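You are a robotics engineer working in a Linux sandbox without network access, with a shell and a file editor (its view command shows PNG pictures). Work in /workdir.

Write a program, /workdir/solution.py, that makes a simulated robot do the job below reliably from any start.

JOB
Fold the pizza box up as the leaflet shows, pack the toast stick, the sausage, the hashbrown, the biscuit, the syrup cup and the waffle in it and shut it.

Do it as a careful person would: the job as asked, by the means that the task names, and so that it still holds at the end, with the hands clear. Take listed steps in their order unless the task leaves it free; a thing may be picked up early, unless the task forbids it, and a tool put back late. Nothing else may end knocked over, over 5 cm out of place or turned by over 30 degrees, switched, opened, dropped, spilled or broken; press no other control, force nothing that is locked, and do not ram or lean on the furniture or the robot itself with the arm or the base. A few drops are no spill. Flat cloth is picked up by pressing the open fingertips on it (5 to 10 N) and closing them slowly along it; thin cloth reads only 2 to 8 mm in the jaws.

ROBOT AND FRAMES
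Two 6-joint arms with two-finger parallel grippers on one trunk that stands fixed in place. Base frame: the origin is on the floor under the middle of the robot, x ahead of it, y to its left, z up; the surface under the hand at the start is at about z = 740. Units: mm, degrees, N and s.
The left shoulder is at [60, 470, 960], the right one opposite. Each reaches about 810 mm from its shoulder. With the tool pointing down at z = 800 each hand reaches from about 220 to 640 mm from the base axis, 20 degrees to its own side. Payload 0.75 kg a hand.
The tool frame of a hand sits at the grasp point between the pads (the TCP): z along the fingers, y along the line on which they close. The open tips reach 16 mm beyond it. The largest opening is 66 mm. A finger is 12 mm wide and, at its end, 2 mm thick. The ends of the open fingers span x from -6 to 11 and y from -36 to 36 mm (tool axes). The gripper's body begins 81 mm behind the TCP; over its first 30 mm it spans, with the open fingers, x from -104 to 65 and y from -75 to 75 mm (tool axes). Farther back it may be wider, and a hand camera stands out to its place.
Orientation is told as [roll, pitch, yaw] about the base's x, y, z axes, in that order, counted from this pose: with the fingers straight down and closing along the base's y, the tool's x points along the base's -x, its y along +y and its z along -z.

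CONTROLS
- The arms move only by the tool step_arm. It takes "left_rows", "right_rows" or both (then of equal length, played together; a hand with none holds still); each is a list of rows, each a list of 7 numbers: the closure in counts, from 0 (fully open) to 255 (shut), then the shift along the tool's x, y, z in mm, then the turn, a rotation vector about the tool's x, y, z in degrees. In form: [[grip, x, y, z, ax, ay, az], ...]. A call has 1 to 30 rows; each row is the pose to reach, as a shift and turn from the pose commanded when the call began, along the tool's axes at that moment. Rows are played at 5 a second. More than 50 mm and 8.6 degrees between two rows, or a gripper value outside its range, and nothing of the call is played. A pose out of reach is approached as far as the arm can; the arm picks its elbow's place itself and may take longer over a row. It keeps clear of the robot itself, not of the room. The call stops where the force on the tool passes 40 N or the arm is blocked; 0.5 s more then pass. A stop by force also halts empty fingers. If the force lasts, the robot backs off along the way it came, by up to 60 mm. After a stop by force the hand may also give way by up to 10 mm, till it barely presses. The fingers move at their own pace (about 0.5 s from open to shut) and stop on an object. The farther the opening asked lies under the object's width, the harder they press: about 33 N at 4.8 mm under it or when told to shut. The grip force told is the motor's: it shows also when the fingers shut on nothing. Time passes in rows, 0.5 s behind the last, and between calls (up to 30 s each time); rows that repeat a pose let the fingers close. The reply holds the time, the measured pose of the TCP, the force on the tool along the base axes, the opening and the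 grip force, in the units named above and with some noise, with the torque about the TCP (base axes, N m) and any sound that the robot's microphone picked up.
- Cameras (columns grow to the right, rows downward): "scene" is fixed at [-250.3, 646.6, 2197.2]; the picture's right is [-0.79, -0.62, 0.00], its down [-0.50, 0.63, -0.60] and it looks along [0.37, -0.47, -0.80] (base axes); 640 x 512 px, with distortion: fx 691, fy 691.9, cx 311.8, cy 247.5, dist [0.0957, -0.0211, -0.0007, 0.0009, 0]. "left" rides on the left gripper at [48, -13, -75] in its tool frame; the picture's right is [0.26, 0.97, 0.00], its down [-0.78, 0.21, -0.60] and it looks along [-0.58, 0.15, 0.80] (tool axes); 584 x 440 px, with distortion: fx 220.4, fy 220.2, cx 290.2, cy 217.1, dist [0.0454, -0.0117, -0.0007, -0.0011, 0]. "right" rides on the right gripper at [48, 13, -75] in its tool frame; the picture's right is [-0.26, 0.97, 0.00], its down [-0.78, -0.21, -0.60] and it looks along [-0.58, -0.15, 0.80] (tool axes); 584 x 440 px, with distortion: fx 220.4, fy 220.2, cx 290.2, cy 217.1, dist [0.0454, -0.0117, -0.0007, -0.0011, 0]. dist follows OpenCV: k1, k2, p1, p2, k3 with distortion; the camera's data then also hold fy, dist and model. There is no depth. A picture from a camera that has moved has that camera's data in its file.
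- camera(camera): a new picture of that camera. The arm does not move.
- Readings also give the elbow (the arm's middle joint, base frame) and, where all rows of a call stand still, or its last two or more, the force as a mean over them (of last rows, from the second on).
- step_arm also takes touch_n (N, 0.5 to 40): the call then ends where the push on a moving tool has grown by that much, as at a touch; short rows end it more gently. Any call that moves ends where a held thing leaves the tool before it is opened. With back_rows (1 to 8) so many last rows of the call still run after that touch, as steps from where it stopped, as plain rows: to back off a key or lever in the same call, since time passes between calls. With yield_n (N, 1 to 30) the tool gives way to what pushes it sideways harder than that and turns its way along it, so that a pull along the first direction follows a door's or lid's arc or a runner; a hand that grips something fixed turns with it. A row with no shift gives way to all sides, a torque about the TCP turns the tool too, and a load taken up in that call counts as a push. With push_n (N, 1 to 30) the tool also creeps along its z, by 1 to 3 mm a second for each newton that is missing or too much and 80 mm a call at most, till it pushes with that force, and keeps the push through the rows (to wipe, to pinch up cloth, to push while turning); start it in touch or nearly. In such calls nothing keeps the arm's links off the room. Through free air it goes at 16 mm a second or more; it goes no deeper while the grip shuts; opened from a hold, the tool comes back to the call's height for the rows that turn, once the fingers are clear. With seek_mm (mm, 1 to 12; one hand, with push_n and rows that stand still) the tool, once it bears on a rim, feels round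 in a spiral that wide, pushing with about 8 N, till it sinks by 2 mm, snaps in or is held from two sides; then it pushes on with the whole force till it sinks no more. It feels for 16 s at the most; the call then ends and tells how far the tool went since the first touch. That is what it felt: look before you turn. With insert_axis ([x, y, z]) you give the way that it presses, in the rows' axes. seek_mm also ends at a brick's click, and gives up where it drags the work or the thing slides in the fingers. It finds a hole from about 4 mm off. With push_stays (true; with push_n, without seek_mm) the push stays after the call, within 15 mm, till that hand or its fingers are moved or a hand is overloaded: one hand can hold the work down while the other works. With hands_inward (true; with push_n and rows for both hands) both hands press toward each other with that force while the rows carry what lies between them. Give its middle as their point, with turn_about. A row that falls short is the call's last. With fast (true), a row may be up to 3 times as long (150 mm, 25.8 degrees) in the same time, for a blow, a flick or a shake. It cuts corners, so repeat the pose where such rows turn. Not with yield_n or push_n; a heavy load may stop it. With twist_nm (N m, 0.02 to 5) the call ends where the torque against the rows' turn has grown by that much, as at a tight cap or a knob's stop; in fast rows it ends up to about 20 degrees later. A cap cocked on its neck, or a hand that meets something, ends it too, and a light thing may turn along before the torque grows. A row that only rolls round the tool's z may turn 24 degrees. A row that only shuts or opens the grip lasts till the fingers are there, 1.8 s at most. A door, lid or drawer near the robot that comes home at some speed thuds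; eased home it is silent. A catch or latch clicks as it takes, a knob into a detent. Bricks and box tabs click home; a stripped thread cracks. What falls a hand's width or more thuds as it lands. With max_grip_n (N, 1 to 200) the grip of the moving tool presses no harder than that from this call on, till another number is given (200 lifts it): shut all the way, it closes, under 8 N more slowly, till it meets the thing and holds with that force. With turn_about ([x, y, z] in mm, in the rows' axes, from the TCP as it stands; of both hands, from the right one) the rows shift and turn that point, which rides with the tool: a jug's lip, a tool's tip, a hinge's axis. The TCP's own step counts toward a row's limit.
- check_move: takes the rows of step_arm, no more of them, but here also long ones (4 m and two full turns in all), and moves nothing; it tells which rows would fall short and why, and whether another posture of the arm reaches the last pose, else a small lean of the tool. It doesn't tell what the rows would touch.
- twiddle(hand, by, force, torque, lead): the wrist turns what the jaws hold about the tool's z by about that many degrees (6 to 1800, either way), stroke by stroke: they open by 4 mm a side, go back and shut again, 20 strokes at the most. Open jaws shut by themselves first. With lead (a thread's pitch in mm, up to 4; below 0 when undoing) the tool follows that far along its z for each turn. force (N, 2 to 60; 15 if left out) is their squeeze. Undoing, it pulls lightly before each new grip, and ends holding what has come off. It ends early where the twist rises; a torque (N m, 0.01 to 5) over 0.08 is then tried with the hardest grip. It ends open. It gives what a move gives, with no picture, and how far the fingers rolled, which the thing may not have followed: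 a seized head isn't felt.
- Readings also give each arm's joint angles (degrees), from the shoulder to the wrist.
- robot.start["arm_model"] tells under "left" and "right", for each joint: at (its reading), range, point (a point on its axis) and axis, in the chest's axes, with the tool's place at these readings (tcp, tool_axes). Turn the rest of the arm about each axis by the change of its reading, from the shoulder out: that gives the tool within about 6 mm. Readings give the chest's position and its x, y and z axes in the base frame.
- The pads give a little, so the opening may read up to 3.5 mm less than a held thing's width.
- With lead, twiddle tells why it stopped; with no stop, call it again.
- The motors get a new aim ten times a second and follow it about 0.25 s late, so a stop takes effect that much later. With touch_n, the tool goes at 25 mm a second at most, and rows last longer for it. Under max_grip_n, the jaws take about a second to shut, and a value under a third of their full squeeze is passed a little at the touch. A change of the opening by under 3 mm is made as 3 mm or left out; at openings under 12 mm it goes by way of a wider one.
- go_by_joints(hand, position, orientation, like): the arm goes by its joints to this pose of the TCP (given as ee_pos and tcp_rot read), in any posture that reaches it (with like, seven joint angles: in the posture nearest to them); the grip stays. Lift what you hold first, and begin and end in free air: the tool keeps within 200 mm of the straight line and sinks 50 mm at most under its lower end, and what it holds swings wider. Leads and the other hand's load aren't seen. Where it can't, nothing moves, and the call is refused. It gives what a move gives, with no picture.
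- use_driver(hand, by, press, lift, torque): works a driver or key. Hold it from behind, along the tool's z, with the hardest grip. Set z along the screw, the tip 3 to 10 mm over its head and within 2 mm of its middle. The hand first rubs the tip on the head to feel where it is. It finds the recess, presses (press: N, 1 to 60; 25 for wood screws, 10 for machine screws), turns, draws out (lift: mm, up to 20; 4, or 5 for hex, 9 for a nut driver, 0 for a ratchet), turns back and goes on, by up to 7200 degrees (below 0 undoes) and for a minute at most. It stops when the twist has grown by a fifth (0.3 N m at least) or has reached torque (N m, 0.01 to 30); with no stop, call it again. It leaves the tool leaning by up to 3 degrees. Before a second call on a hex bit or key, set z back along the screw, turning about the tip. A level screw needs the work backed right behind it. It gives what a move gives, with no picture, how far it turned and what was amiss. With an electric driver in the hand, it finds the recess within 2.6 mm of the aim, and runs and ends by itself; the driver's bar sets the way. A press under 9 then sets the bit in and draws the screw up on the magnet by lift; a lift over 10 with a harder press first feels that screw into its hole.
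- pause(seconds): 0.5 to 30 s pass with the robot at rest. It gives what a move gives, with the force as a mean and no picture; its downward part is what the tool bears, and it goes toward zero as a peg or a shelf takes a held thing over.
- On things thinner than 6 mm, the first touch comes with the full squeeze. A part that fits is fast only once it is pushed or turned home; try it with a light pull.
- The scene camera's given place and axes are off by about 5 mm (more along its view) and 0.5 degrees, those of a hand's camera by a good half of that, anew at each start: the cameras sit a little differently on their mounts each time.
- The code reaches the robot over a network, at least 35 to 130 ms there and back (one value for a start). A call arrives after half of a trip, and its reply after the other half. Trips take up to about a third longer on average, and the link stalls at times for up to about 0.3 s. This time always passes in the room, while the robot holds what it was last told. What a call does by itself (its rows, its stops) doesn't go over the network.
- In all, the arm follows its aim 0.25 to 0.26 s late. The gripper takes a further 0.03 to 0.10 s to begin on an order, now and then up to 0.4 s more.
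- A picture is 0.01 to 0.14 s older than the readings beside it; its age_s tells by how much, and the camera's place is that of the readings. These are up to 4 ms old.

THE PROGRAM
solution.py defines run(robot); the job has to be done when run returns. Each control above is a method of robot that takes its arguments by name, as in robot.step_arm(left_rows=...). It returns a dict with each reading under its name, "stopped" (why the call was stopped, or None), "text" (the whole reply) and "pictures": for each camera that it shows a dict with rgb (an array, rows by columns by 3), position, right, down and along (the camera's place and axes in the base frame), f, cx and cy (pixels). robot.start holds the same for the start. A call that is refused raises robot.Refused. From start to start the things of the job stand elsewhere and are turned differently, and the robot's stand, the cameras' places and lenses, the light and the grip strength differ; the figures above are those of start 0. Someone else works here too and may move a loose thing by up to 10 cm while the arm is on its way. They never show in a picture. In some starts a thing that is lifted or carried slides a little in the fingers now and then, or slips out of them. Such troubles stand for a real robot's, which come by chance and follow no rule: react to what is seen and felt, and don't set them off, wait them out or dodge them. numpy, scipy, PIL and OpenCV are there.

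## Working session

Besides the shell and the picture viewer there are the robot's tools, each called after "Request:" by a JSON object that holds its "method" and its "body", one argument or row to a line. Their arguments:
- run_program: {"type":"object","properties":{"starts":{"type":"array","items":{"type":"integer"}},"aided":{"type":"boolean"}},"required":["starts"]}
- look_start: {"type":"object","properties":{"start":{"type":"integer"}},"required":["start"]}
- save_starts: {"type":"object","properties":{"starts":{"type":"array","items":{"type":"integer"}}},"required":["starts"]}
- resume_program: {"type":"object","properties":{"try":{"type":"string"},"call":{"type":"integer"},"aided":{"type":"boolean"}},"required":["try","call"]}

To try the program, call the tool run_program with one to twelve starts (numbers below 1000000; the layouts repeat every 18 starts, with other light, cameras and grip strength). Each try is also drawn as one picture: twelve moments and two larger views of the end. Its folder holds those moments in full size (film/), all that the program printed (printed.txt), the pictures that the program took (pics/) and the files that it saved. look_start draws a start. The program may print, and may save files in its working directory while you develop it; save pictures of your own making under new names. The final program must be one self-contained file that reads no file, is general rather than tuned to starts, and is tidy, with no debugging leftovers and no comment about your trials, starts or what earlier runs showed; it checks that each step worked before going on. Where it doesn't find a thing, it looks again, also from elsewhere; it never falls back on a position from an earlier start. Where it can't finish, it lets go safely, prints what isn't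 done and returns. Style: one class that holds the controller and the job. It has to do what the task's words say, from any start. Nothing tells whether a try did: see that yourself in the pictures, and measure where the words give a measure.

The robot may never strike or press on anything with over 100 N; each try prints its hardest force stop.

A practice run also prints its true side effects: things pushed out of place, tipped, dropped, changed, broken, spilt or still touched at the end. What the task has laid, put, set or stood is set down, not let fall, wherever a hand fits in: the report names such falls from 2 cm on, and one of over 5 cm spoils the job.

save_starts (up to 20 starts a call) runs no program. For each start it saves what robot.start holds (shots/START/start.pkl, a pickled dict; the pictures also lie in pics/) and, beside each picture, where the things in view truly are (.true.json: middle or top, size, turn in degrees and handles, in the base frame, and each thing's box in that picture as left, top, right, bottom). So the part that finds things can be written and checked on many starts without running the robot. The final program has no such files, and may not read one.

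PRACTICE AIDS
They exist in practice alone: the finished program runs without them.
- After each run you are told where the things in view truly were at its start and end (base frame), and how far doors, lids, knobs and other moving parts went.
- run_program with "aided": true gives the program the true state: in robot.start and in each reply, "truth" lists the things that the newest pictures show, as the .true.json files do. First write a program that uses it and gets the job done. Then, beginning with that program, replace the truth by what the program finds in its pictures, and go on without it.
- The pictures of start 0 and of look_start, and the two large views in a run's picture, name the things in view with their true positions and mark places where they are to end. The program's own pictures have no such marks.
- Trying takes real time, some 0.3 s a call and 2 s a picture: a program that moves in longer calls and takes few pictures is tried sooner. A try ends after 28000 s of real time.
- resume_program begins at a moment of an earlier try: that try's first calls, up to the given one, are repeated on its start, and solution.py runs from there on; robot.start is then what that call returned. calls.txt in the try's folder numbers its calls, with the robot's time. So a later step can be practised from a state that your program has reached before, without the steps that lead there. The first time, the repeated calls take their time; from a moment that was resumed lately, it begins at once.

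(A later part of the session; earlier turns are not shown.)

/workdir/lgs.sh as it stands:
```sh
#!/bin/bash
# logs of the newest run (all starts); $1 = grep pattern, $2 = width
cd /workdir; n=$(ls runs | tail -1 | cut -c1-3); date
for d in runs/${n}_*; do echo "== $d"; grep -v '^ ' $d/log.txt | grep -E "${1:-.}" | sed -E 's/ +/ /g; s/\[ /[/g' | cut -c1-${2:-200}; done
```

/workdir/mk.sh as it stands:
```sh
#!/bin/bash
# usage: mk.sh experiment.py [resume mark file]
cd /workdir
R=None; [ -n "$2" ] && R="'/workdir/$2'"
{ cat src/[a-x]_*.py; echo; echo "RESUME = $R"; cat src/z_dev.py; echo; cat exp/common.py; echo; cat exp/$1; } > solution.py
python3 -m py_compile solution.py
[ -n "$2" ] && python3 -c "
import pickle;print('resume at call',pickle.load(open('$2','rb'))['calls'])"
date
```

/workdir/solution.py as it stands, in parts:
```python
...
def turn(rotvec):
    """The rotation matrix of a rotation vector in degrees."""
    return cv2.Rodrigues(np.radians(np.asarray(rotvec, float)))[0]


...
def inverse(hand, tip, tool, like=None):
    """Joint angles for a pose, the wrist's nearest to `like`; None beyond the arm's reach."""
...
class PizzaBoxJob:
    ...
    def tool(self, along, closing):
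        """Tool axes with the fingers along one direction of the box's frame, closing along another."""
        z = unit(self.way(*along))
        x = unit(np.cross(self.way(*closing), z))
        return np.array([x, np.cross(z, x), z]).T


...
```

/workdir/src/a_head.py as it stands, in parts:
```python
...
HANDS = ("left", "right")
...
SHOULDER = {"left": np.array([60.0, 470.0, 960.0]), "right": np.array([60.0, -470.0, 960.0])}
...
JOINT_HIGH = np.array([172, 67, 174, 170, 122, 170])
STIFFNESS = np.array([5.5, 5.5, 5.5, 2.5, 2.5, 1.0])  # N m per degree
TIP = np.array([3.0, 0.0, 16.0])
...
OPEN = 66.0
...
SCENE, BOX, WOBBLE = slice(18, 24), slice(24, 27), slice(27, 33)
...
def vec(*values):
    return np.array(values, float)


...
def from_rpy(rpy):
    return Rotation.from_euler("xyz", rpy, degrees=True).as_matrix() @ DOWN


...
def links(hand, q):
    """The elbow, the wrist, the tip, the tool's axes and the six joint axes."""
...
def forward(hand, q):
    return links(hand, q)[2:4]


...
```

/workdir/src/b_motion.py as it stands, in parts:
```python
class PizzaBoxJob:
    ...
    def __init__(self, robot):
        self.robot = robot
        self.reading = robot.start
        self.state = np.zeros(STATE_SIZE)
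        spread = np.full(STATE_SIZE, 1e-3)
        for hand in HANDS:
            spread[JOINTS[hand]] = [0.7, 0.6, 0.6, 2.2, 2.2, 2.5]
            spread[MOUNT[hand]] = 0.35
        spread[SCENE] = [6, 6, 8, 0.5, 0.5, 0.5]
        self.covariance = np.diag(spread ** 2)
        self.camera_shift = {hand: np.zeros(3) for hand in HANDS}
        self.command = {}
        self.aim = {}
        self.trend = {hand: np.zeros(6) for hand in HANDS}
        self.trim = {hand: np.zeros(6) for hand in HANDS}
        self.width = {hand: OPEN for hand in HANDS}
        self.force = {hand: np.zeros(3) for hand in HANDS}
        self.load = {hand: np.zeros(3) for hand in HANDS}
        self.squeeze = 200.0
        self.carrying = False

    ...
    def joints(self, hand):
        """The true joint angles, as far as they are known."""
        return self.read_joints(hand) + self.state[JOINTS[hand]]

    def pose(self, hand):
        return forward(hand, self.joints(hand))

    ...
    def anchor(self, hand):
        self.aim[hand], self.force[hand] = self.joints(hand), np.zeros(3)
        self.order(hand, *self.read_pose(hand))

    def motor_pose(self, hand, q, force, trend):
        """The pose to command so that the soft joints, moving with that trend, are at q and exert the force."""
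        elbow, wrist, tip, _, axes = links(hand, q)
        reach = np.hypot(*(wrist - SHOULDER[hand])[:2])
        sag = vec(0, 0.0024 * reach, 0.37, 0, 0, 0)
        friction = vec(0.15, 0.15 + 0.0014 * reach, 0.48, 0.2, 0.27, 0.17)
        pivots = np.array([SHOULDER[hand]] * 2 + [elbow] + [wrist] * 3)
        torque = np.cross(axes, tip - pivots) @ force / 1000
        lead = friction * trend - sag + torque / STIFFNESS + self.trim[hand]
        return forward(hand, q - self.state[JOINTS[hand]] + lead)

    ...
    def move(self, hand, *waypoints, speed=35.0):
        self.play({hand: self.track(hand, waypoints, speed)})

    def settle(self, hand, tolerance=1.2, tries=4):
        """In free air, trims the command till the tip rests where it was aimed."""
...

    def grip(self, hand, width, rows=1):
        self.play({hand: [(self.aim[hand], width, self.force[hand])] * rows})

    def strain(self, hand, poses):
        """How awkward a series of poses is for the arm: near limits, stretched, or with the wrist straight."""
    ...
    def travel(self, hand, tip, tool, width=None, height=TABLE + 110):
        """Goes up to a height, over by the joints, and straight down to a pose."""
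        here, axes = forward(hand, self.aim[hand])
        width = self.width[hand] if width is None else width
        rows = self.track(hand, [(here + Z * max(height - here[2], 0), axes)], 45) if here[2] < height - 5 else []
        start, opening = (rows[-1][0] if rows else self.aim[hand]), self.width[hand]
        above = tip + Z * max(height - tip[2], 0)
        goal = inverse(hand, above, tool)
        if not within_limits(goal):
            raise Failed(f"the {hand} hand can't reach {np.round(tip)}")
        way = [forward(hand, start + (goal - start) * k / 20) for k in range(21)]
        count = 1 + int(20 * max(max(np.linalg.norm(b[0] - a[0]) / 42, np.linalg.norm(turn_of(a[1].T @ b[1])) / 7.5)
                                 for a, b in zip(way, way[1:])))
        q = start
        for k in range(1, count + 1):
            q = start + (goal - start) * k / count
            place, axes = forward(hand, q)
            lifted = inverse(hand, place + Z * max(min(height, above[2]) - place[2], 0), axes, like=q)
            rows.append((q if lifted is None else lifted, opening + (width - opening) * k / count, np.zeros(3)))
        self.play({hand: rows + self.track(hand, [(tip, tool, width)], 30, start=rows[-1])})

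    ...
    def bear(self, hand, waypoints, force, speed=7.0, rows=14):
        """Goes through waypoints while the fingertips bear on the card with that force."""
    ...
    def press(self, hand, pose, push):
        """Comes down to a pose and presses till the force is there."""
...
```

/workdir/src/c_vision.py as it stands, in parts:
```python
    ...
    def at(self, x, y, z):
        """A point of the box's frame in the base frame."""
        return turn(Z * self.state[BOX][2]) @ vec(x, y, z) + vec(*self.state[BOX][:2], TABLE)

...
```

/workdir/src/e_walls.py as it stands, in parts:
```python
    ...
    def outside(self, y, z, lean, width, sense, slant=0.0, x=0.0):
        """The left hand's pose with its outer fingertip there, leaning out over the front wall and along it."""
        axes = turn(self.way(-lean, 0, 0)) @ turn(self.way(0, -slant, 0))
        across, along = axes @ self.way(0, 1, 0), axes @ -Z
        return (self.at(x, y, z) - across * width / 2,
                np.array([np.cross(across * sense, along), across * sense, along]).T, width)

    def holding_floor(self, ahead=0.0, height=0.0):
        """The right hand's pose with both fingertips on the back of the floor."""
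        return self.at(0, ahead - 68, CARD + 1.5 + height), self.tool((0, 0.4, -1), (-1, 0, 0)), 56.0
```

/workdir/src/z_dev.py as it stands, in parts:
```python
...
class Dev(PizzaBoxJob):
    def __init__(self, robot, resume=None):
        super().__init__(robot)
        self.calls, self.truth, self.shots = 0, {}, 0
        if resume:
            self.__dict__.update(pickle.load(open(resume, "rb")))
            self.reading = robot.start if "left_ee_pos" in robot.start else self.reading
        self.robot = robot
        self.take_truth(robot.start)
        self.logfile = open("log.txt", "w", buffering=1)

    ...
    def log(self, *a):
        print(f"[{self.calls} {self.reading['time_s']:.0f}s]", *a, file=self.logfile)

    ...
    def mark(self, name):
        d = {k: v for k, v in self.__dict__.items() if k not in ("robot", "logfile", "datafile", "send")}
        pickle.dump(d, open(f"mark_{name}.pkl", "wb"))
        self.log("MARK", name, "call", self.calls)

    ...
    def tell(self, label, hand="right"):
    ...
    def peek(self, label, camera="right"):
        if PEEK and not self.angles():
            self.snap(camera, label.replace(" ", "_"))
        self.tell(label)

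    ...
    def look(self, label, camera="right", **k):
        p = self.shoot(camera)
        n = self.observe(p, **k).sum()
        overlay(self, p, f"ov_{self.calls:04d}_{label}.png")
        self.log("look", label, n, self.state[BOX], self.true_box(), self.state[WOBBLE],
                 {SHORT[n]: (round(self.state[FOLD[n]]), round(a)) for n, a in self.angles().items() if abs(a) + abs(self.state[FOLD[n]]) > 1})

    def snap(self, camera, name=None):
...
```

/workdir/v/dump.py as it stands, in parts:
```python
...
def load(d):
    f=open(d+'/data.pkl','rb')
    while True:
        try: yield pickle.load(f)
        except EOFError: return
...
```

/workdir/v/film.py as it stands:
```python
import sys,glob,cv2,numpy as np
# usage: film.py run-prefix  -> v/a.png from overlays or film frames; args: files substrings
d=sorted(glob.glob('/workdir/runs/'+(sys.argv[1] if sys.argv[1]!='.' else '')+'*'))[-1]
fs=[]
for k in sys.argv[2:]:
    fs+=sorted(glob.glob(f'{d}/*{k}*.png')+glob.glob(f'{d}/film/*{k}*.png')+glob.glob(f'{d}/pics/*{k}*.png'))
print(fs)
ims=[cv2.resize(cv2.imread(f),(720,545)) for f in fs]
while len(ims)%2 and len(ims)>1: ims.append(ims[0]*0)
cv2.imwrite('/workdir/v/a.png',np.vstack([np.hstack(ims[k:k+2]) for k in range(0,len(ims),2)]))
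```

```bash
cd /workdir && ./lgs.sh . 260; python3 v/film.py . above cal1 cal4 scene
```

```text
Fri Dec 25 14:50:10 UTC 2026
== runs/031_start8
[141 259s] wall held tip [-95.3 -28.1 30.7] err [3.7 1.9 2.7] w 1.9 gf 33.1 F [-0.3 -0.8 3.7] box (399, -329, 741, 2, 0) top=50 NFE=70 near=89 far=70 NBE=69 FBE=64
[142 262s] shifted tip [-95.3 -28.1 31.3] err [5.1 3.2 2.3] w 1.9 gf 33.0 F [1. -2.1 5.3] box (310, -266, 741, -2, 0) top=50 inner=26 NFE=70 near=88 far=70 NBE=69 FBE=64
[145 266s] look shifted 49 [314.7 -265.4 -3. ] [315. -267. -3.] [-0. -0.1 -0.1 0.1 -0. -0. ] {'inner': (27, 26), 'FFE': (74, 74), 'near': (67, 68), 'far': (70, 70), 'NBE': (73, 69), 'FBE': (70, 64)}
[148 273s] look above 131 [314.8 -265.2 -3. ] [315. -267. -3.] [0. 0. 0.8 0. -0. -0. ] {'near': (67, 68), 'far': (70, 70), 'NBE': (73, 69), 'FBE': (63, 64)}
[149 273s] look scene 282 [314.2 -267.7 -2.9] [315. -267. -3.] [0. 0. 0. 0. 0. 0.] {'near': (68, 68), 'far': (70, 70), 'NBE': (73, 69), 'FBE': (65, 64)}
[160 296s] obs 99 [-0.2 -0.3 -0.2 4.3 -1.5 3.2] [314.3 -267.8 -2.9] [315. -267. -3.] [0. -0. 0. -0. 0. 0.]
[160 296s] obs 83 [-1.1 -0.5 -0.3 5.5 -0.8 2.1] [314.4 -267.9 -3. ] [315. -267. -3.] [0.2 0.1 0.1 0. -0. 0.1]
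[160 296s] obs 100 [-1.5 -0.7 0. 6.1 -0.9 1.6] [314.3 -268.2 -2.9] [315. -267. -3.] [0.3 0.4 -0.1 -0. -0.1 0.1]
[160 296s] obs 133 [-1.6 -0.7 0.1 6.3 -1.1 1.3] [314.5 -268.4 -3. ] [315. -267. -3.] [0.3 0. -0.2 -0.1 -0. -0.1]
[160 296s] obs 143 [-1.6 -0.8 0.2 6.3 -1.1 1.3] [314.6 -268.6 -3. ] [315. -267. -3.] [-0.4 0.5 -0.1 -0. 0.1 0. ]
[160 296s] {'left': array([-1.3, 0.2, 1.3]), 'right': array([1.4, 0.6, -0.2])}
[160 296s] MARK left call 160
[160 296s] MARK end call 160
['/workdir/runs/031_start8/ov_0148_above.png', '/workdir/runs/031_start8/ov_cal1.png', '/workdir/runs/031_start8/ov_cal4.png', '/workdir/runs/031_start8/ov_0149_scene.png', '/workdir/runs/031_start8/pics/176_scene.png', '/workdir/runs/031_start8/pics/187_scene.png']
```

```bash
cd /workdir && python3 v/film.py . above cal1 cal4 149_scene >/dev/null
```

```text
(no output)
```

View /workdir/v/a.png

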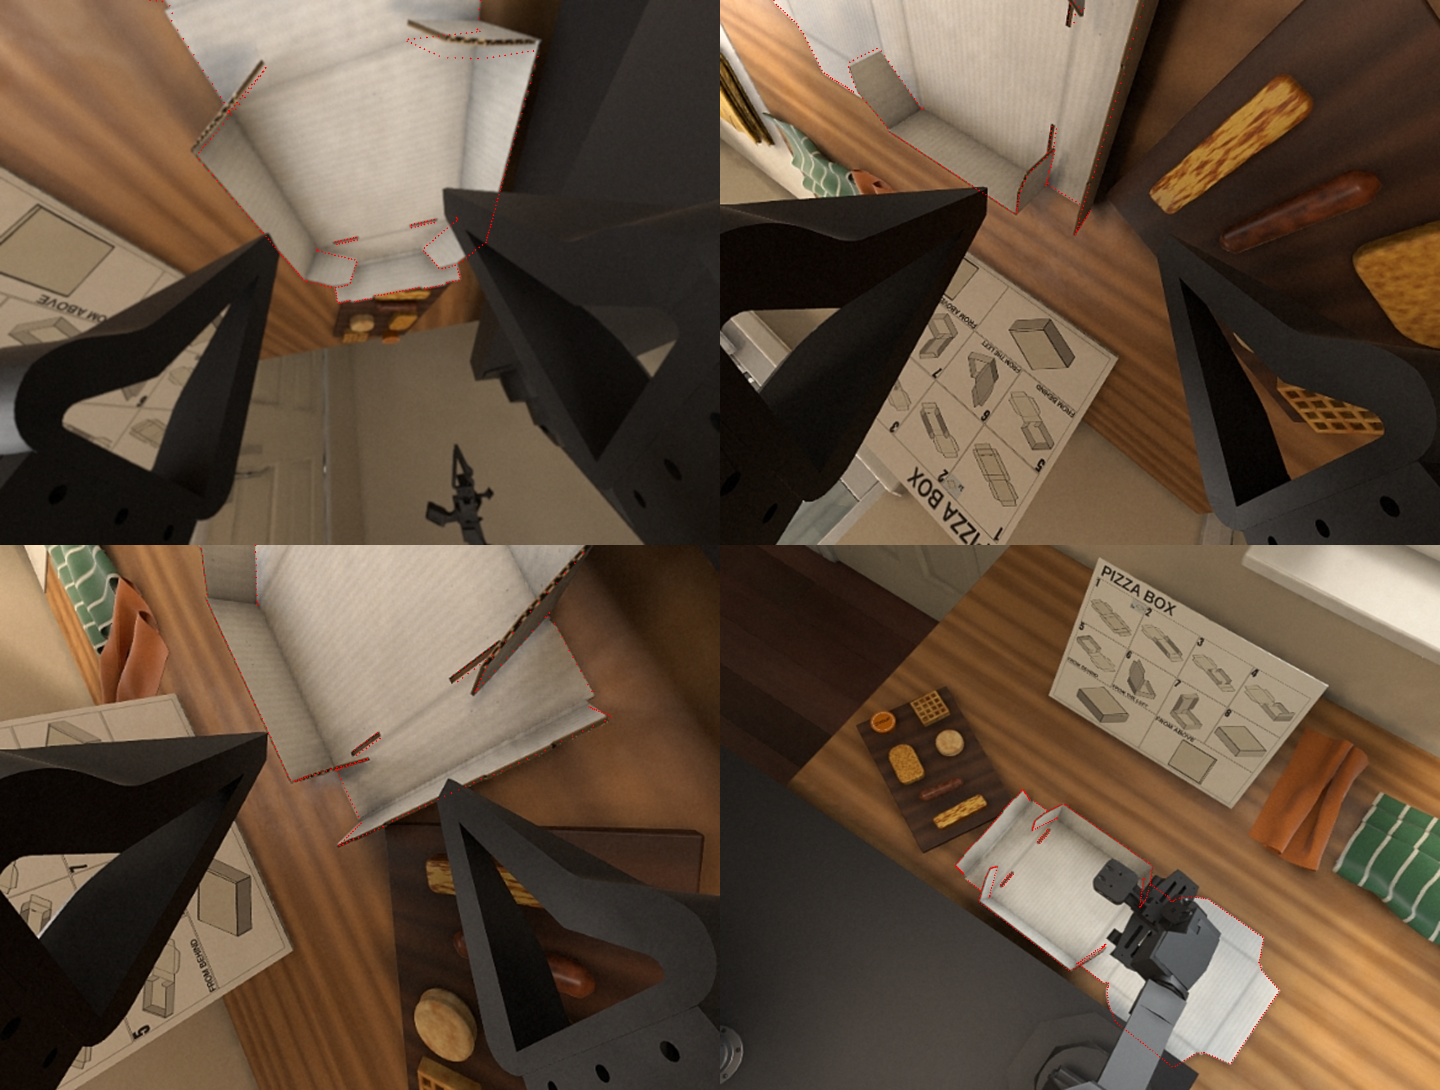

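```bash
cd /workdir && cat > exp/e10.py <<'E'
def experiment(j):
    def arc(r, a):
        return 101.5 + r * np.cos(np.radians(a)), 1.5 + r * np.sin(np.radians(a))
    sense = min((1, -1), key=lambda s: j.strain("left", [j.outside(160, 0, 33, OPEN, s), j.outside(103, 45, 33, OPEN, s, 20)]))
    j.log("sense", sense)
    j.travel("right", *j.holding_floor(0, 12))
    j.settle("right")
    j.press("right", j.holding_floor(), 18)
    j.tell("floor held")
    j.travel("left", *j.outside(190, 45, 33, OPEN, sense))
    j.settle("left")
    j.look("hover", "left")
    j.move("left", j.outside(166, 7, 33, OPEN, sense), speed=12)
    j.settle("left")
    j.tell("low", "left")
    j.press("left", j.outside(163, 1.2, 33, OPEN, sense), 6)
    j.tell("table", "left")
    j.bear("left", [j.outside(152, 1.2, 33, OPEN, sense)], -Z * 4, speed=3)
    j.peek("touch", "left"); j.tell("touch", "left")
    j.mark("touch")
    for way in (((50.5, 4), (49.5, 10), (48, 20)), ((46, 35), (46, 50), (46, 65)), ((46, 78), (46, 88))):
        j.move("left", *[j.outside(*arc(r, a), 33, OPEN, sense, 20 * a / 88) for r, a in way], speed=4)
        j.peek("up", "left"); j.tell("up", "left")
    j.snap("right", "up_r")
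    j.sense = sense
    j.mark("up")
    j.move("left", j.outside(103, 47, 33, 46, sense, 20), j.outside(103, 25, 30, 44, sense, 20), j.outside(103, 25, 28, 34, sense, 20), speed=4)
    j.peek("over", "left"); j.tell("over", "left")
    j.snap("right", "over_r")
    j.mark("over")
E
./mk.sh e10.py runs/031_start8/mark_left.pkl
```

```text
resume at call 160
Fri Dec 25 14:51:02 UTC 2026
```

Request:
{"method": "resume_program", "body": {
  "try": "031_start8",
  "call": 160,
  "aided": true
}}

```text
start 8: the program ran to its end; ended at 324 s after 17 calls; force stops 0; side effects: go box is still touched; go box front is still touched; go box inner is still touched; picture: runs/032_start8/film.png
truly, at the start (base frame, mm): pizza box middle [347.0, -325.0, 741.0], turned -166.0 degrees; toast stick middle [320.0, -27.0, 762.0], turned -24.0 degrees; pizza box inside top [347.0, -327.0, 743.0], turned -166.0 degrees; sausage middle [338.0, 32.0, 762.0], turned -29.0 degrees; hashbrown middle [342.0, 119.0, 760.0], turned 62.0 degrees; biscuit middle [423.0, 79.0, 764.0], turned -26.0 degrees; syrup cup middle [384.0, 204.0, 763.0], turned -26.0 degrees; waffle middle [461.0, 157.0, 760.0], turned -23.0 degrees; serving board middle [371.0, 76.0, 746.0], turned -26.0 degrees; pizza box wall top middle [309.0, -172.0, 741.0], turned to -0.0 degrees (shut 90.0, open 0.0); pizza box front wall middle [316.0, -201.0, 741.0], turned to -0.0 degrees (shut 90.0, open 0.0); pizza box inner wall middle [302.0, -143.0, 741.0], turned to 0.0 degrees (shut 90.0, open 0.0); pizza box right front ear middle [197.0, -231.0, 741.0], turned to -0.0 degrees (shut 90.0, open 0.0); pizza box left front ear middle [436.0, -172.0, 741.0], turned to -0.0 degrees (shut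 90.0, open 0.0); pizza box right side middle [227.0, -355.0, 741.0], turned to 0.0 degrees (shut 90.0, open 0.0); pizza box left side middle [466.0, -296.0, 741.0], turned to 0.0 degrees (shut 90.0, open 0.0)
truly, at the end (base frame, mm): pizza box middle [322.0, -271.0, 741.0], turned 175.0 degrees; toast stick middle [320.0, -26.0, 762.0], turned -24.0 degrees; pizza box inside top [322.0, -272.0, 743.0], turned 175.0 degrees; sausage middle [338.0, 32.0, 762.0], turned -29.0 degrees; hashbrown middle [342.0, 119.0, 760.0], turned 62.0 degrees; biscuit middle [423.0, 79.0, 764.0], turned -26.0 degrees; syrup cup middle [384.0, 204.0, 763.0], turned -26.0 degrees; waffle middle [461.0, 157.0, 760.0], turned -23.0 degrees; pizza box inner wall middle [331.0, -171.0, 808.0], turned to 53.2 degrees (shut 90.0, open 0.0); pizza box wall top middle [333.0, -147.0, 793.0], turned to 35.7 degrees (shut 90.0, open 0.0); pizza box front wall middle [332.0, -158.0, 766.0], turned to 64.2 degrees (shut 90.0, open 0.0); pizza box back wall middle [311.0, -398.0, 741.0], turned to 0.1 degrees (shut 90.0, open 0.0); pizza box left front ear middle [409.0, -175.0, 777.0], turned to 81.1 degrees (shut 90.0, open 0.0); pizza box right front ear middle [252.0, -161.0, 777.0], turned to 81.3 degrees (shut 90.0, open 0.0); pizza box right back ear middle [232.0, -372.0, 776.0], turned to 68.9 degrees (shut 90.0, open 0.0); pizza box left back ear middle [394.0, -388.0, 776.0], turned to 64.0 degrees (shut 90.0, open 0.0)
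truly, parts that move: pizza box wall top turns from 90 (shut) to 0 (open) degrees: -0 at the start, -0 to 50.6 on the way, 35.7 at the end; pizza box front wall turns from 90 (shut) to 0 (open) degrees: -0 at the start, -0 to 68.4 on the way, 64.2 at the end; pizza box inner wall turns from 90 (shut) to 0 (open) degrees: 0 at the start, 0 to 53.2 on the way, 53.2 at the end; pizza box right front ear turns from 90 (shut) to 0 (open) degrees: -0 at the start, -0 to 82.4 on the way, 81.3 at the end; pizza box left front ear turns from 90 (shut) to 0 (open) degrees: -0 at the start, -0 to 81.1 on the way, 81.1 at the end; pizza box right side turns from 90 (shut) to 0 (open) degrees: 0 at the start, 0 to 88.6 on the way, 68.1 at the end; pizza box left side turns from 90 (shut) to 0 (open) degrees: 0 at the start, 0 to 69.6 on the way, 69.6 at the end; pizza box right back ear turns from 90 (shut) to 0 (open) degrees: 68.9 at the start, 68.9 to 68.9 on the way, 68.9 at the end
```

```bash
cd /workdir && ./lgs.sh . 230; tail -5 runs/032_start8/log.txt | cut -c1-200
```

```text
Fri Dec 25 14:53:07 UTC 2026
== runs/032_start8
[160 296s] sense 1
[163 301s] floor held tip [-0.6 -68.4 5. ] err [-0.6 -0.4 0.5] w 56.2 gf 0.4 F [-1.7 -1.4 17.1] box (316, -266, 741, -3, 0) top=50 inner=26 NFE=70 near=68 far=70 NBE=69 FBE=64
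[166 304s] look hover 14 [314.6 -268.6 -3. ] [316. -266. -3.] [-0. 0.1 -0.1 0.1 0. -0. ] {'top': (50, 50), 'inner': (26, 26), 'NFE': (70, 70), 'FFE': (74, 74), 'NBE': (73, 69), 'FBE': (66, 64)}
[169 309s] low tip [0.7 137.5 24.7] err [0.7 -0.8 -0.3] w 65.9 gf 0.1 F [1.6 -1.6 -0.1] box (316, -266, 741, -3, 0) top=50 inner=26 NFE=70 FFE=74 NBE=69 FBE=64
[170 311s] table tip [1. 136.5 21.3] err [1. 1.2 2.2] w 65.9 gf 0.6 F [-3. 4.5 9.1] box (316, -266, 741, -3, 0) top=50 inner=26 NFE=70 FFE=74 NBE=69 FBE=64
[171 312s] touch tip [-0.3 -68.3 5. ] err [-0.2 -0.4 0.5] w 56.2 gf 0.2 F [-3.4 -3.5 20.5] box (317, -266, 741, -3, 0) top=50 inner=26 NFE=70 FFE=74 NBE=69 FBE=64
[171 312s] touch tip [4.5 126.9 21.7] err [4.5 2.5 2.6] w 65.9 gf 0.0 F [0.5 -0.1 1.6] box (317, -266, 741, -3, 0) top=50 inner=26 NFE=70 FFE=74 NBE=69 FBE=64
[171 312s] MARK touch call 171
[172 315s] up tip [-0.3 -68.3 5. ] err [-0.2 -0.4 0.5] w 56.2 gf 0.6 F [-4.3 -3.1 18. ] box (317, -266, 741, -3, 0) top=50 front=5 inner=26 NFE=70 FFE=74 NBE=69 FBE=64
[172 315s] up tip [5. 125.8 25.7] err [5. 6.9 -10.2] w 65.9 gf 0.0 F [-0.6 3.6 -1.3] box (317, -266, 741, -3, 0) top=50 front=5 inner=26 NFE=70 FFE=74 NBE=69 FBE=64
[173 318s] up tip [2.2 -71.4 4.9] err [2.2 -3.4 0.4] w 56.2 gf 0.6 F [-3.1 -6.1 19.5] box (321, -269, 741, -4, 0) top=51 front=44 inner=26 NFE=70 FFE=74 NBE=69 FBE=64
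[173 318s] up tip [16.4 105.2 53.6] err [16.4 11.9 -7.5] w 65.9 gf 0.3 F [1.7 3.8 -0.1] box (321, -269, 741, -4, 0) top=51 front=44 inner=26 NFE=70 FFE=74 NBE=69 FBE=64
[174 320s] up tip [2.2 -71.3 4.9] err [2.2 -3.4 0.4] w 55.9 gf 0.2 F [-4. -4.4 19.3] box (321, -269, 741, -4, 0) top=48 front=68 inner=26 NFE=82 FFE=80 NBE=69 FBE=64
[174 320s] up tip [14.3 85.4 60.6] err [14.3 9.9 -4.8] w 65.9 gf 0.1 F [-1.4 9.2 -2. ] box (321, -269, 741, -4, 0) top=48 front=68 inner=26 NFE=82 FFE=80 NBE=69 FBE=64
[175 320s] MARK up call 175
[176 324s] over tip [2.6 -72.5 4.9] err [2.6 -4.6 0.4] w 56.2 gf 0.6 F [-2.3 -7.4 20.5] box (322, -271, 741, -5, 0) top=36 front=64 inner=53 NFE=81 FFE=81 NBE=69 FBE=64
[176 324s] over tip [17.5 88.9 53.4] err [17.5 0.9 20.4] w 55.5 gf 27.1 F [2.3 0.9 12. ] box (322, -271, 741, -5, 0) top=36 front=64 inner=53 NFE=81 FFE=81 NBE=69 FBE=64
[177 324s] MARK over call 177
[177 324s] MARK end call 177
[175 320s] MARK up call 175
[176 324s] over tip [  2.6 -72.5   4.9] err [ 2.6 -4.6  0.4] w 56.2 gf 0.6 F [-2.3 -7.4 20.5] box (322, -271, 741, -5, 0) top=36 front=64 inner=53 NFE=81 FFE=81 NBE=69 FBE=64
[176 324s] over tip [17.5 88.9 53.4] err [17.5  0.9 20.4] w 55.5 gf 27.1 F [ 2.3  0.9 12. ] box (322, -271, 741, -5, 0) top=36 front=64 inner=53 NFE=81 FFE=81 NBE=69 FBE=64
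[177 324s] MARK over call 177
[177 324s] MARK end call 177
```

```bash
cd /workdir && cat v/dump.py; python3 - <<'E'
import pickle,numpy as np,sys
sys.path.insert(0,'/workdir')
import solution as S
np.set_printoptions(suppress=True,precision=1,linewidth=200)
f=open('runs/032_start8/data.pkl','rb')
while True:
    try: rep,args,cmd,aim,force,trend,off=pickle.load(f)
    except EOFError: break
    if 'left_rows' not in args: continue
    rows=np.array(args['left_rows']); tip,tool=cmd['left']
    r=tool@S.turn(rows[-1,4:]); p=tip-tool@S.TIP+tool@rows[-1,1:4]
    qc=S.inverse('left',p+r@S.TIP,r,like=aim['left'])
    print(rep['time_s'],'cmd',qc,'read',np.array(rep['left_joint angles']),'pos err',np.array(rep['left_ee_pos'])-p)
E
grep -n "step_arm" runs/032_start8/calls.txt | tail -3 | cut -c1-200
```

```text
import sys,pickle,glob
exec(open('/workdir/src/a_head.py').read().split('class PizzaBoxJob')[0])
np.set_printoptions(suppress=True,precision=1,linewidth=220)
d=sorted(glob.glob('/workdir/runs/*'))[-1]
if len(sys.argv)>4: d=glob.glob(f'/workdir/runs/{sys.argv[4]}*')[0]
def load(d):
    f=open(d+'/data.pkl','rb')
    while True:
        try: yield pickle.load(f)
        except EOFError: return
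if __name__=='__main__':
  h=sys.argv[3] if len(sys.argv)>3 else 'right'
  for r,a,cmd,aim,force,trend,off in load(d):
    if not float(sys.argv[1])<=r['time_s']<=float(sys.argv[2]) or h+'_rows' not in a: continue
    tool=from_rpy(r[h+'_tcp_rot']); q=inverse(h,vec(*r[h+'_ee_pos'])+tool@TIP,tool,like=np.delete(vec(*r[h+'_joint angles']),2))+off[JOINTS[h]]
    p,R=forward(h,q); pa,Ra=forward(h,aim[h]); w=r[h+'_width']
    print(f"{r['time_s']:.1f} n{len(a[h+'_rows'])} -y",p-R[:,1]*w/2-Z*740,'+y',p+R[:,1]*w/2-Z*740,f"lean {np.degrees(np.arcsin(R[2,1])):.1f}/{np.degrees(np.arcsin(Ra[2,1])):.1f} w {w} gf {r[h+'_gripper_force']}",'F',vec(*r[h+'_contact_force']),'ff',force[h],'tr',np.round(trend[h]).astype(int),'q4 %.0f'%q[4])
303.3 cmd [60.9 47.8 66.9 22.2 40.4 36.8] read [60.8 48.9  0.  67.6 22.2 40.8 36.8] pos err [ -2.6   6.9 -15.7]
304.5 cmd [61.  48.1 66.8 22.2 40.2 36.8] read [60.8 49.2  0.  67.3 22.5 40.2 36.7] pos err [ -2.5   5.7 -15.2]
306.7 cmd [62.3 56.3 58.2 21.3 39.9 38.8] read [62.4 57.3  0.  58.5 21.1 40.4 38.9] pos err [ -3.3   5.6 -13.6]
308.1 cmd [62.3 56.4 58.2 21.3 39.9 38.8] read [62.3 57.6  0.  58.6 21.3 40.2 38.7] pos err [ -3.6   6.3 -15.7]
309.3 cmd [62.3 56.4 58.2 21.3 39.9 38.8] read [62.3 57.6  0.  58.5 21.3 39.9 38.5] pos err [ -2.7   5.2 -15. ]
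310.7 cmd [62.5 58.3 57.3 21.  40.  39. ] read [62.3 58.4  0.  57.5 21.2 40.5 39.3] pos err [ 0.1  2.8 -1.8]
312.5 cmd [63.1 60.1 52.4 19.4 41.9 41.5] read [62.6 60.6  0.  52.9 19.6 42.1 41.1] pos err [ 2.4  6.4 -8.4]
314.7 cmd [64.8 57.1 54.4 12.9 38.5 48.2] read [64.2 59.   0.  55.  12.9 38.9 47.8] pos err [  2.6  12.5 -25.5]
318.1 cmd [69.6 57.3 49.9 -7.1 36.9 68.7] read [68.  58.7  0.  50.8 -7.2 37.3 68.2] pos err [ 15.1  16.3 -23.8]
320.3 cmd [ 72.2  60.8  42.8 -17.5  39.3  78.8] read [ 70.8  62.1   0.   43.6 -17.5  39.8  77.9] pos err [ 13.5  14.2 -21.8]
323.7 cmd [ 72.3  64.   41.1 -19.2  42.5  78.6] read [ 71.   63.6   0.   41.4 -19.8  42.3  77.4] pos err [15.3  6.1  3.2]
173:173 318.1 s step_arm
174:174 320.3 s step_arm
176:176 323.7 s step_arm
```

```bash
cd /workdir && cat > v/tq.py <<'E'
import pickle,numpy as np,sys,glob
exec(open('/workdir/src/a_head.py').read().split('class PizzaBoxJob')[0])
np.set_printoptions(suppress=True,precision=2,linewidth=200)
h=sys.argv[2]
f=open(glob.glob(f'/workdir/runs/{sys.argv[1]}*')[0]+'/data.pkl','rb')
while True:
    try: rep,args,cmd,aim,force,trend,off=pickle.load(f)
    except EOFError: break
    if h+'_rows' not in args: continue
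    rows=np.array(args[h+'_rows']); tip,tool=cmd[h]
    r=tool@turn(rows[-1,4:]); p=tip-tool@TIP+tool@rows[-1,1:4]
    qc=inverse(h,p+r@TIP,r,like=aim[h])
    t=from_rpy(rep[h+'_tcp_rot']); tcp=vec(*rep[h+'_ee_pos']); q=inverse(h,tcp+t@TIP,t,like=qc)
    elbow,wrist,_,_,axes=links(h,q); piv=np.array([SHOULDER[h]]*2+[elbow]+[wrist]*3)
    tau=np.cross(axes,tcp-piv)@vec(*rep[h+'_contact_force'])/1000+axes@vec(*rep[h+'_ft_torque'])
    print(rep['time_s'],'q',np.round(q),'q-cmd',q-qc,'tau',tau)
E
python3 v/tq.py 031 left; python3 v/tq.py 032 left; python3 v/tq.py 031 right
```

```text
278.4 q [68. 31. 70.  0. 69. -0.] q-cmd [-0.06  0.33  0.81  0.27  0.04 -0.38] tau [-0.17  0.12  0.92 -0.04  0.65 -0.01]
281.6 q [63. 29. 84.  4. 38. 52.] q-cmd [ 0.    1.05  0.32  0.16  0.16 -0.13] tau [-0.12 -0.76 -1.35  0.03 -0.65  0.02]
286.3 q [ 75.  29.  83.  -6.  38. -49.] q-cmd [-0.09  0.61  0.46  0.19  0.25 -0.28] tau [-0.3  -0.38 -0.05  0.01  0.1   0.07]
288.6 q [ 68.  37.  77.  -1.  28. -94.] q-cmd [ 0.03  0.43  0.99 -0.31  0.07  0.59] tau [-0.07  0.41  0.83 -0.06  0.42 -0.04]
293.3 q [68. 37. 77.  1. 28. 50.] q-cmd [ 0.16  0.45  0.92  0.3   0.03 -0.83] tau [ 0.63  0.33  0.76  0.06  0.42 -0.03]
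295.7 q [68. 37. 76.  1. 28. 94.] q-cmd [-0.01  0.52  0.73  0.55  0.23 -0.63] tau [-0.69  0.71  1.12 -0.08  0.51  0.04]
303.3 q [61. 49. 68. 22. 41. 37.] q-cmd [-0.13  0.97  0.79  0.04  0.24 -0.03] tau [ 0.82  0.31  0.66  0.05  0.48 -0.03]
304.5 q [61. 49. 67. 23. 40. 37.] q-cmd [-0.12  1.01  0.72  0.35 -0.02 -0.11] tau [-0.36 -0.1   0.09 -0.07 -0.   -0.01]
306.7 q [62. 57. 59. 21. 40. 39.] q-cmd [ 0.03  0.93  0.41 -0.18  0.4   0.23] tau [0.31 0.5  0.81 0.01 0.54 0.02]
308.1 q [62. 57. 59. 21. 40. 39.] q-cmd [ 0.    1.05  0.61  0.02  0.17 -0.05] tau [ 0.09  0.17  0.43 -0.03  0.32 -0.02]
309.3 q [62. 57. 59. 21. 40. 38.] q-cmd [-0.02  1.11  0.42  0.1   0.02 -0.31] tau [-0.41 -0.27 -0.54 -0.03 -0.31 -0.01]
310.7 q [62. 58. 58. 21. 40. 39.] q-cmd [-0.19 -0.04  0.32  0.19  0.35  0.3 ] tau [ 0.43 -4.38 -1.19  0.17  0.66  0.03]
312.5 q [63. 60. 53. 19. 42. 41.] q-cmd [-0.46  0.36  0.65  0.05  0.13 -0.24] tau [-0.25 -0.94 -0.5  -0.01 -0.03  0.01]
314.7 q [64. 59. 55. 13. 39. 48.] q-cmd [-0.68  1.71  0.78 -0.06  0.39 -0.25] tau [-0.71  1.54  1.52 -0.23  0.7   0.01]
318.1 q [68. 59. 51. -7. 37. 68.] q-cmd [-1.62  1.3   1.09 -0.22  0.35 -0.39] tau [-2.14  0.69  0.94 -0.43  0.7  -0.08]
320.3 q [ 71.  62.  44. -18.  40.  78.] q-cmd [-1.34  1.14  0.98 -0.23  0.55 -0.62] tau [-1.84  2.74  2.95 -0.2   1.75 -0.09]
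323.7 q [ 71.  63.  42. -20.  42.  78.] q-cmd [-1.26 -0.47  0.47 -0.63 -0.21 -1.13] tau [-1.62 -8.05 -4.51 -1.03 -0.81 -0.22]
257.6 q [ 23.  10. 140.   2.  29. 109.] q-cmd [ 0.16  0.25  0.38 -0.07  0.43  0.19] tau [ 0.09  0.29  0.71  0.03  0.3  -0.01]
259.2 q [ 23.   9. 140.   2.  29. 108.] q-cmd [ 0.08  0.02  0.19  0.04  0.11 -0.27] tau [-0.11 -0.89 -0.33 -0.21  0.07 -0.05]
261.8 q [ 49.   5. 147.   2.  26. 140.] q-cmd [-0.28  0.02  0.11 -0.61 -0.17  0.29] tau [-0.44 -1.19 -0.42 -0.23  0.03 -0.05]
264.2 q [ 47.   5. 147.   1.  26. 138.] q-cmd [-1.71 -0.02 -0.42 -1.48 -0.75 -0.84] tau [-2.17 -0.58 -3.39 -0.91 -1.44 -0.25]
265.8 q [ 49. -11. 143.   2.  48. 140.] q-cmd [ 0.14  0.53  0.23 -0.16 -0.1   0.48] tau [-0.04  0.08  0.23 -0.02 -0.03 -0.  ]
271.0 q [ 10. -13. 136.  23.  57. -55.] q-cmd [ 0.28  0.66  0.99 -0.27 -0.3   0.48] tau [ 0.11  0.39  0.36 -0.11 -0.12 -0.03]
273.2 q [   1.  -14.  135.   27.   59. -102.] q-cmd [ 0.23  0.23  0.71 -0.46 -0.07  0.12] tau [ 0.05  0.28  0.18 -0.04 -0.2  -0.01]
```

View /workdir/runs/032_start8/film.png

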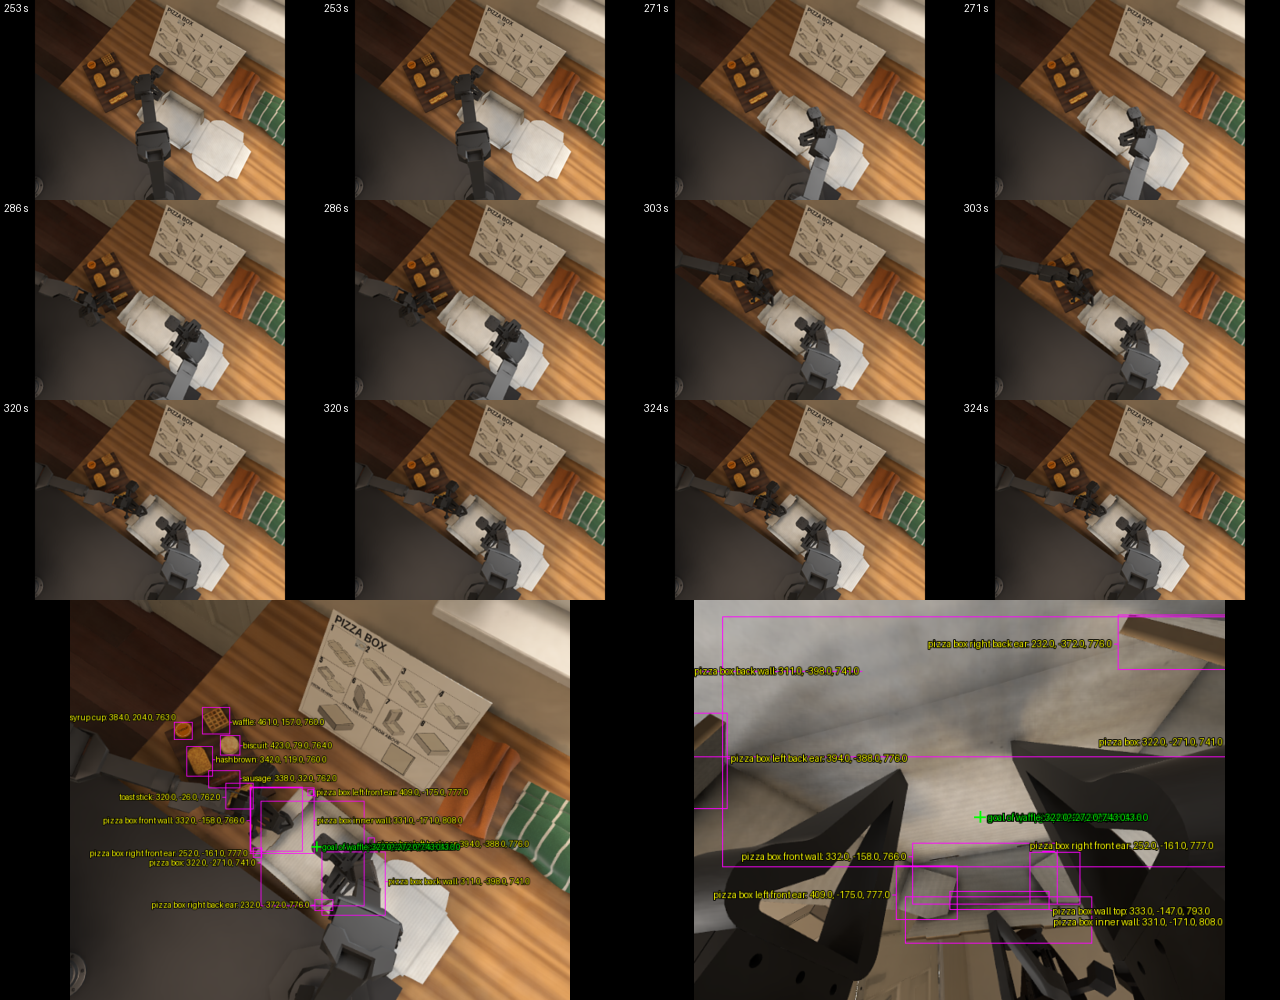

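```bash
cd /workdir && cat > v/tq2.py <<'E'
import pickle,numpy as np,sys,glob
exec(open('/workdir/src/a_head.py').read().split('class PizzaBoxJob')[0])
np.set_printoptions(suppress=True,precision=3,linewidth=200)
D={}
for d in sorted(glob.glob('/workdir/runs/0[2-9]*/data.pkl')):
  f=open(d,'rb')
  while True:
    try: rec=pickle.load(f)
    except EOFError: break
    if len(rec)!=7: continue
    rep,args,cmd,aim,force,trend,off=rec
    for h in HANDS:
      if h+'_rows' not in args or rep.get('stopped'): continue
      rows=np.array(args[h+'_rows']); tip,tool=cmd[h]
      if len(rows)<2 or np.abs(rows[-1]-rows[-2])[1:].max()>8: continue
      r=tool@turn(rows[-1,4:]); p=tip-tool@TIP+tool@rows[-1,1:4]
      qc=inverse(h,p+r@TIP,r,like=aim[h])
      t=from_rpy(rep[h+'_tcp_rot']); tcp=vec(*rep[h+'_ee_pos']); q=inverse(h,tcp+t@TIP,t,like=qc)
      if q is None or qc is None or np.abs(q-qc).max()>5: continue
      elbow,wrist,_,_,axes=links(h,q); piv=np.array([SHOULDER[h]]*2+[elbow]+[wrist]*3)
      tau=np.cross(axes,tcp-piv)@vec(*rep[h+'_contact_force'])/1000+axes@vec(*rep[h+'_ft_torque'])
      reach=np.hypot(*(wrist-SHOULDER[h])[:2])
      D.setdefault((h,d.split('_')[-1][:-9]),[]).append(np.r_[q-qc,tau,reach])
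for k,v in D.items():
    v=np.array(v); print(k,len(v))
    if len(v)<12: continue
    for j in range(6):
        A=np.c_[v[:,6+j],np.ones(len(v)),v[:,12]/1000-.35]; w=np.ones(len(v))
        for _ in range(5):
            c=np.linalg.lstsq(A*w[:,None],v[:,j]*w,rcond=None)[0]; r=v[:,j]-A@c; w=1/np.sqrt(1+(r/.2)**2)
        print('  j',j+1,'k %.2f'%(1/c[0]),'off %.2f reach %.2f'%(c[1],c[2]),'res %.2f'%np.median(abs(r)),'tau sd %.2f max %.2f'%(v[:,6+j].std(),abs(v[:,6+j]).max()))
E
python3 v/tq2.py
```

```text
('right', 'start5') 50
  j 1 k 6.17 off 0.11 reach -0.58 res 0.06 tau sd 0.30 max 0.76
  j 2 k 5.13 off 0.27 reach 3.68 res 0.12 tau sd 4.54 max 12.33
  j 3 k 4.68 off 0.26 reach 1.85 res 0.16 tau sd 2.80 max 8.06
  j 4 k 2.51 off -0.22 reach 0.71 res 0.12 tau sd 0.26 max 0.83
  j 5 k 2.79 off 0.00 reach -0.26 res 0.21 tau sd 1.01 max 2.41
  j 6 k 0.38 off 0.29 reach -1.24 res 0.13 tau sd 0.07 max 0.29
('left', 'start1') 2
('right', 'start1') 49
  j 1 k 1.27 off -0.04 reach 0.28 res 0.10 tau sd 0.67 max 2.14
  j 2 k 4.39 off 0.64 reach 3.10 res 0.19 tau sd 4.80 max 13.21
  j 3 k 5.19 off 0.30 reach -0.49 res 0.16 tau sd 2.52 max 6.85
  j 4 k 1.41 off 0.01 reach -0.32 res 0.08 tau sd 0.58 max 2.27
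  j 5 k 2.47 off 0.08 reach -0.02 res 0.18 tau sd 0.59 max 2.41
  j 6 k 0.29 off 0.08 reach -0.17 res 0.12 tau sd 0.06 max 0.15
('left', 'start12') 2
('right', 'start12') 59
  j 1 k 6.86 off -0.08 reach 0.67 res 0.06 tau sd 0.33 max 1.12
  j 2 k 4.21 off 0.77 reach 2.44 res 0.14 tau sd 4.72 max 12.10
  j 3 k 4.99 off 0.33 reach 0.54 res 0.13 tau sd 2.37 max 7.22
  j 4 k 1.43 off 0.04 reach -0.34 res 0.13 tau sd 0.42 max 1.17
  j 5 k 2.27 off 0.12 reach -0.45 res 0.17 tau sd 0.96 max 3.58
  j 6 k 0.23 off -0.09 reach 0.58 res 0.18 tau sd 0.06 max 0.19
('left', 'start15') 1
('right', 'start15') 15
  j 1 k 1.49 off -0.06 reach -0.20 res 0.05 tau sd 0.34 max 1.09
  j 2 k 3.86 off 0.73 reach 1.96 res 0.06 tau sd 3.25 max 8.60
  j 3 k 5.47 off 0.20 reach -0.86 res 0.11 tau sd 1.81 max 5.51
  j 4 k 1.77 off -0.07 reach -0.97 res 0.08 tau sd 0.12 max 0.40
  j 5 k 1.84 off -0.00 reach -1.94 res 0.11 tau sd 0.63 max 1.31
  j 6 k 0.18 off -0.00 reach 0.96 res 0.12 tau sd 0.04 max 0.11
('left', 'start8') 15
  j 1 k 1.53 off 0.00 reach -0.68 res 0.15 tau sd 0.79 max 2.14
  j 2 k 6.60 off 0.50 reach 0.90 res 0.23 tau sd 2.49 max 8.05
  j 3 k 11.96 off 0.51 reach 0.99 res 0.11 tau sd 1.63 max 4.51
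  j 4 k 1.38 off 0.17 reach -0.31 res 0.06 tau sd 0.28 max 1.03
  j 5 k 3.77 off 0.10 reach 0.06 res 0.11 tau sd 0.60 max 1.75
  j 6 k 0.27 off -0.25 reach -0.01 res 0.16 tau sd 0.07 max 0.22
('right', 'start8') 133
  j 1 k 1.61 off 0.04 reach 0.32 res 0.13 tau sd 0.45 max 2.17
  j 2 k 4.65 off 0.68 reach 2.53 res 0.13 tau sd 3.34 max 11.09
  j 3 k 5.09 off 0.31 reach 0.64 res 0.10 tau sd 1.97 max 6.12
  j 4 k 1.27 off -0.00 reach -0.11 res 0.14 tau sd 0.38 max 1.45
  j 5 k 2.57 off -0.01 reach 0.08 res 0.12 tau sd 0.86 max 3.42
  j 6 k 0.22 off 0.03 reach -0.22 res 0.17 tau sd 0.10 max 0.52
```

```bash
cd /workdir && python3 - <<'E'
s=open('src/a_head.py').read()
s=s.replace("STIFFNESS = np.array([5.5, 5.5, 5.5, 2.5, 2.5, 1.0])","STIFFNESS = np.array([1.4, 5.0, 5.3, 1.4, 2.5, 0.25])")
s=s.replace("        self.width = {hand: OPEN","        self.effort = {hand: np.zeros(6) for hand in HANDS}\n        self.width = {hand: OPEN")
open('src/a_head.py','w').write(s)
s=open('src/b_motion.py').read()
s=s.replace("+ self.trim[hand]\n        return forward","+ self.trim[hand] + self.effort[hand]\n        return forward")
s=s.replace("""        self.aim[hand], self.force[hand] = self.joints(hand), np.zeros(3)
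""","""        self.aim[hand], self.force[hand], self.effort[hand] = self.joints(hand), np.zeros(3), np.zeros(6)
""")
s=s.replace("""        here, axes = forward(hand, self.aim[hand])
        width = self""","""        here, axes = forward(hand, self.aim[hand])
        self.effort[hand] = np.zeros(6)
        width = self""")
s=s.replace("""    def grip(self""","""    def strive(self, hand):
        \"\"\"Under a load, asks more of the joints that have given way; tells how far off the tip is.\"\"\"
        limit = vec(3.5, 1.5, 1.2, 1.5, 1.0, 2.0)
        self.effort[hand] = np.clip(self.effort[hand] + 0.9 * (self.aim[hand] - self.joints(hand)), -limit, limit)
        return np.linalg.norm(self.pose(hand)[0] - forward(hand, self.aim[hand])[0])

    def grip(self""")
open('src/b_motion.py','w').write(s)
s=open('src/z_dev.py').read()
s=s.replace("""            self.__dict__.update(pickle.load(open(resume, "rb")))""","""            self.__dict__.update(pickle.load(open(resume, "rb")))""")
open('src/z_dev.py','w').write(s)
E
cat > exp/e10.py <<'E'
def experiment(j):
    def arc(r, a):
        return 101.5 + r * np.cos(np.radians(a)), 1.5 + r * np.sin(np.radians(a))
    sense = 1
    j.travel("right", *j.holding_floor(0, 12))
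    j.settle("right")
    j.press("right", j.holding_floor(), 18)
    held = j.pose("right")[0] - j.at(0, 0, 0)
    def go(label, *waypoints, speed=4, tries=1):
        for k in range(tries):
            j.state[BOX][:2] = (j.pose("right")[0] - held)[:2]
            j.move("left", *[j.outside(*w[:4], sense, w[4]) for w in waypoints[-1 if k else 0:]], speed=speed)
            j.tell(label, "left")
            if j.strive("left") < 2: break
    j.travel("left", *j.outside(190, 45, 33, OPEN, sense))
    j.settle("left")
    j.move("left", j.outside(166, 7, 33, OPEN, sense), speed=12)
    j.settle("left")
    j.press("left", j.outside(163, 1.2, 33, OPEN, sense), 6)
    j.bear("left", [j.outside(153, 1.2, 33, OPEN, sense)], -Z * 4, speed=3)
    j.tell("touch", "left")
    for r, a in ((51, 3), (50.5, 8), (49, 16), (47, 30), (46, 45), (46, 60), (46, 72), (46, 82)):
        go("up", (*arc(r, a), 33 + 9 * (a / 90) ** 2, OPEN, 20 * a / 88))
    go("top", (102, 47, 42, OPEN, 20), tries=3)
    j.snap("right", "up_r")
    j.mark("up")
    j.squeeze = 20.0
    go("in", (102, 47, 42, 46, 20))
    go("over", (103, 36, 35, 45, 20))
    go("over", (103, 26, 28, 42, 20))
    go("over", (103, 25, 22, 34, 22), tries=2)
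    j.snap("right", "over_r")
    j.mark("over")
E
./mk.sh e10.py runs/031_start8/mark_left.pkl
```

```text
resume at call 160
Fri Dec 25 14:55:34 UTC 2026
```

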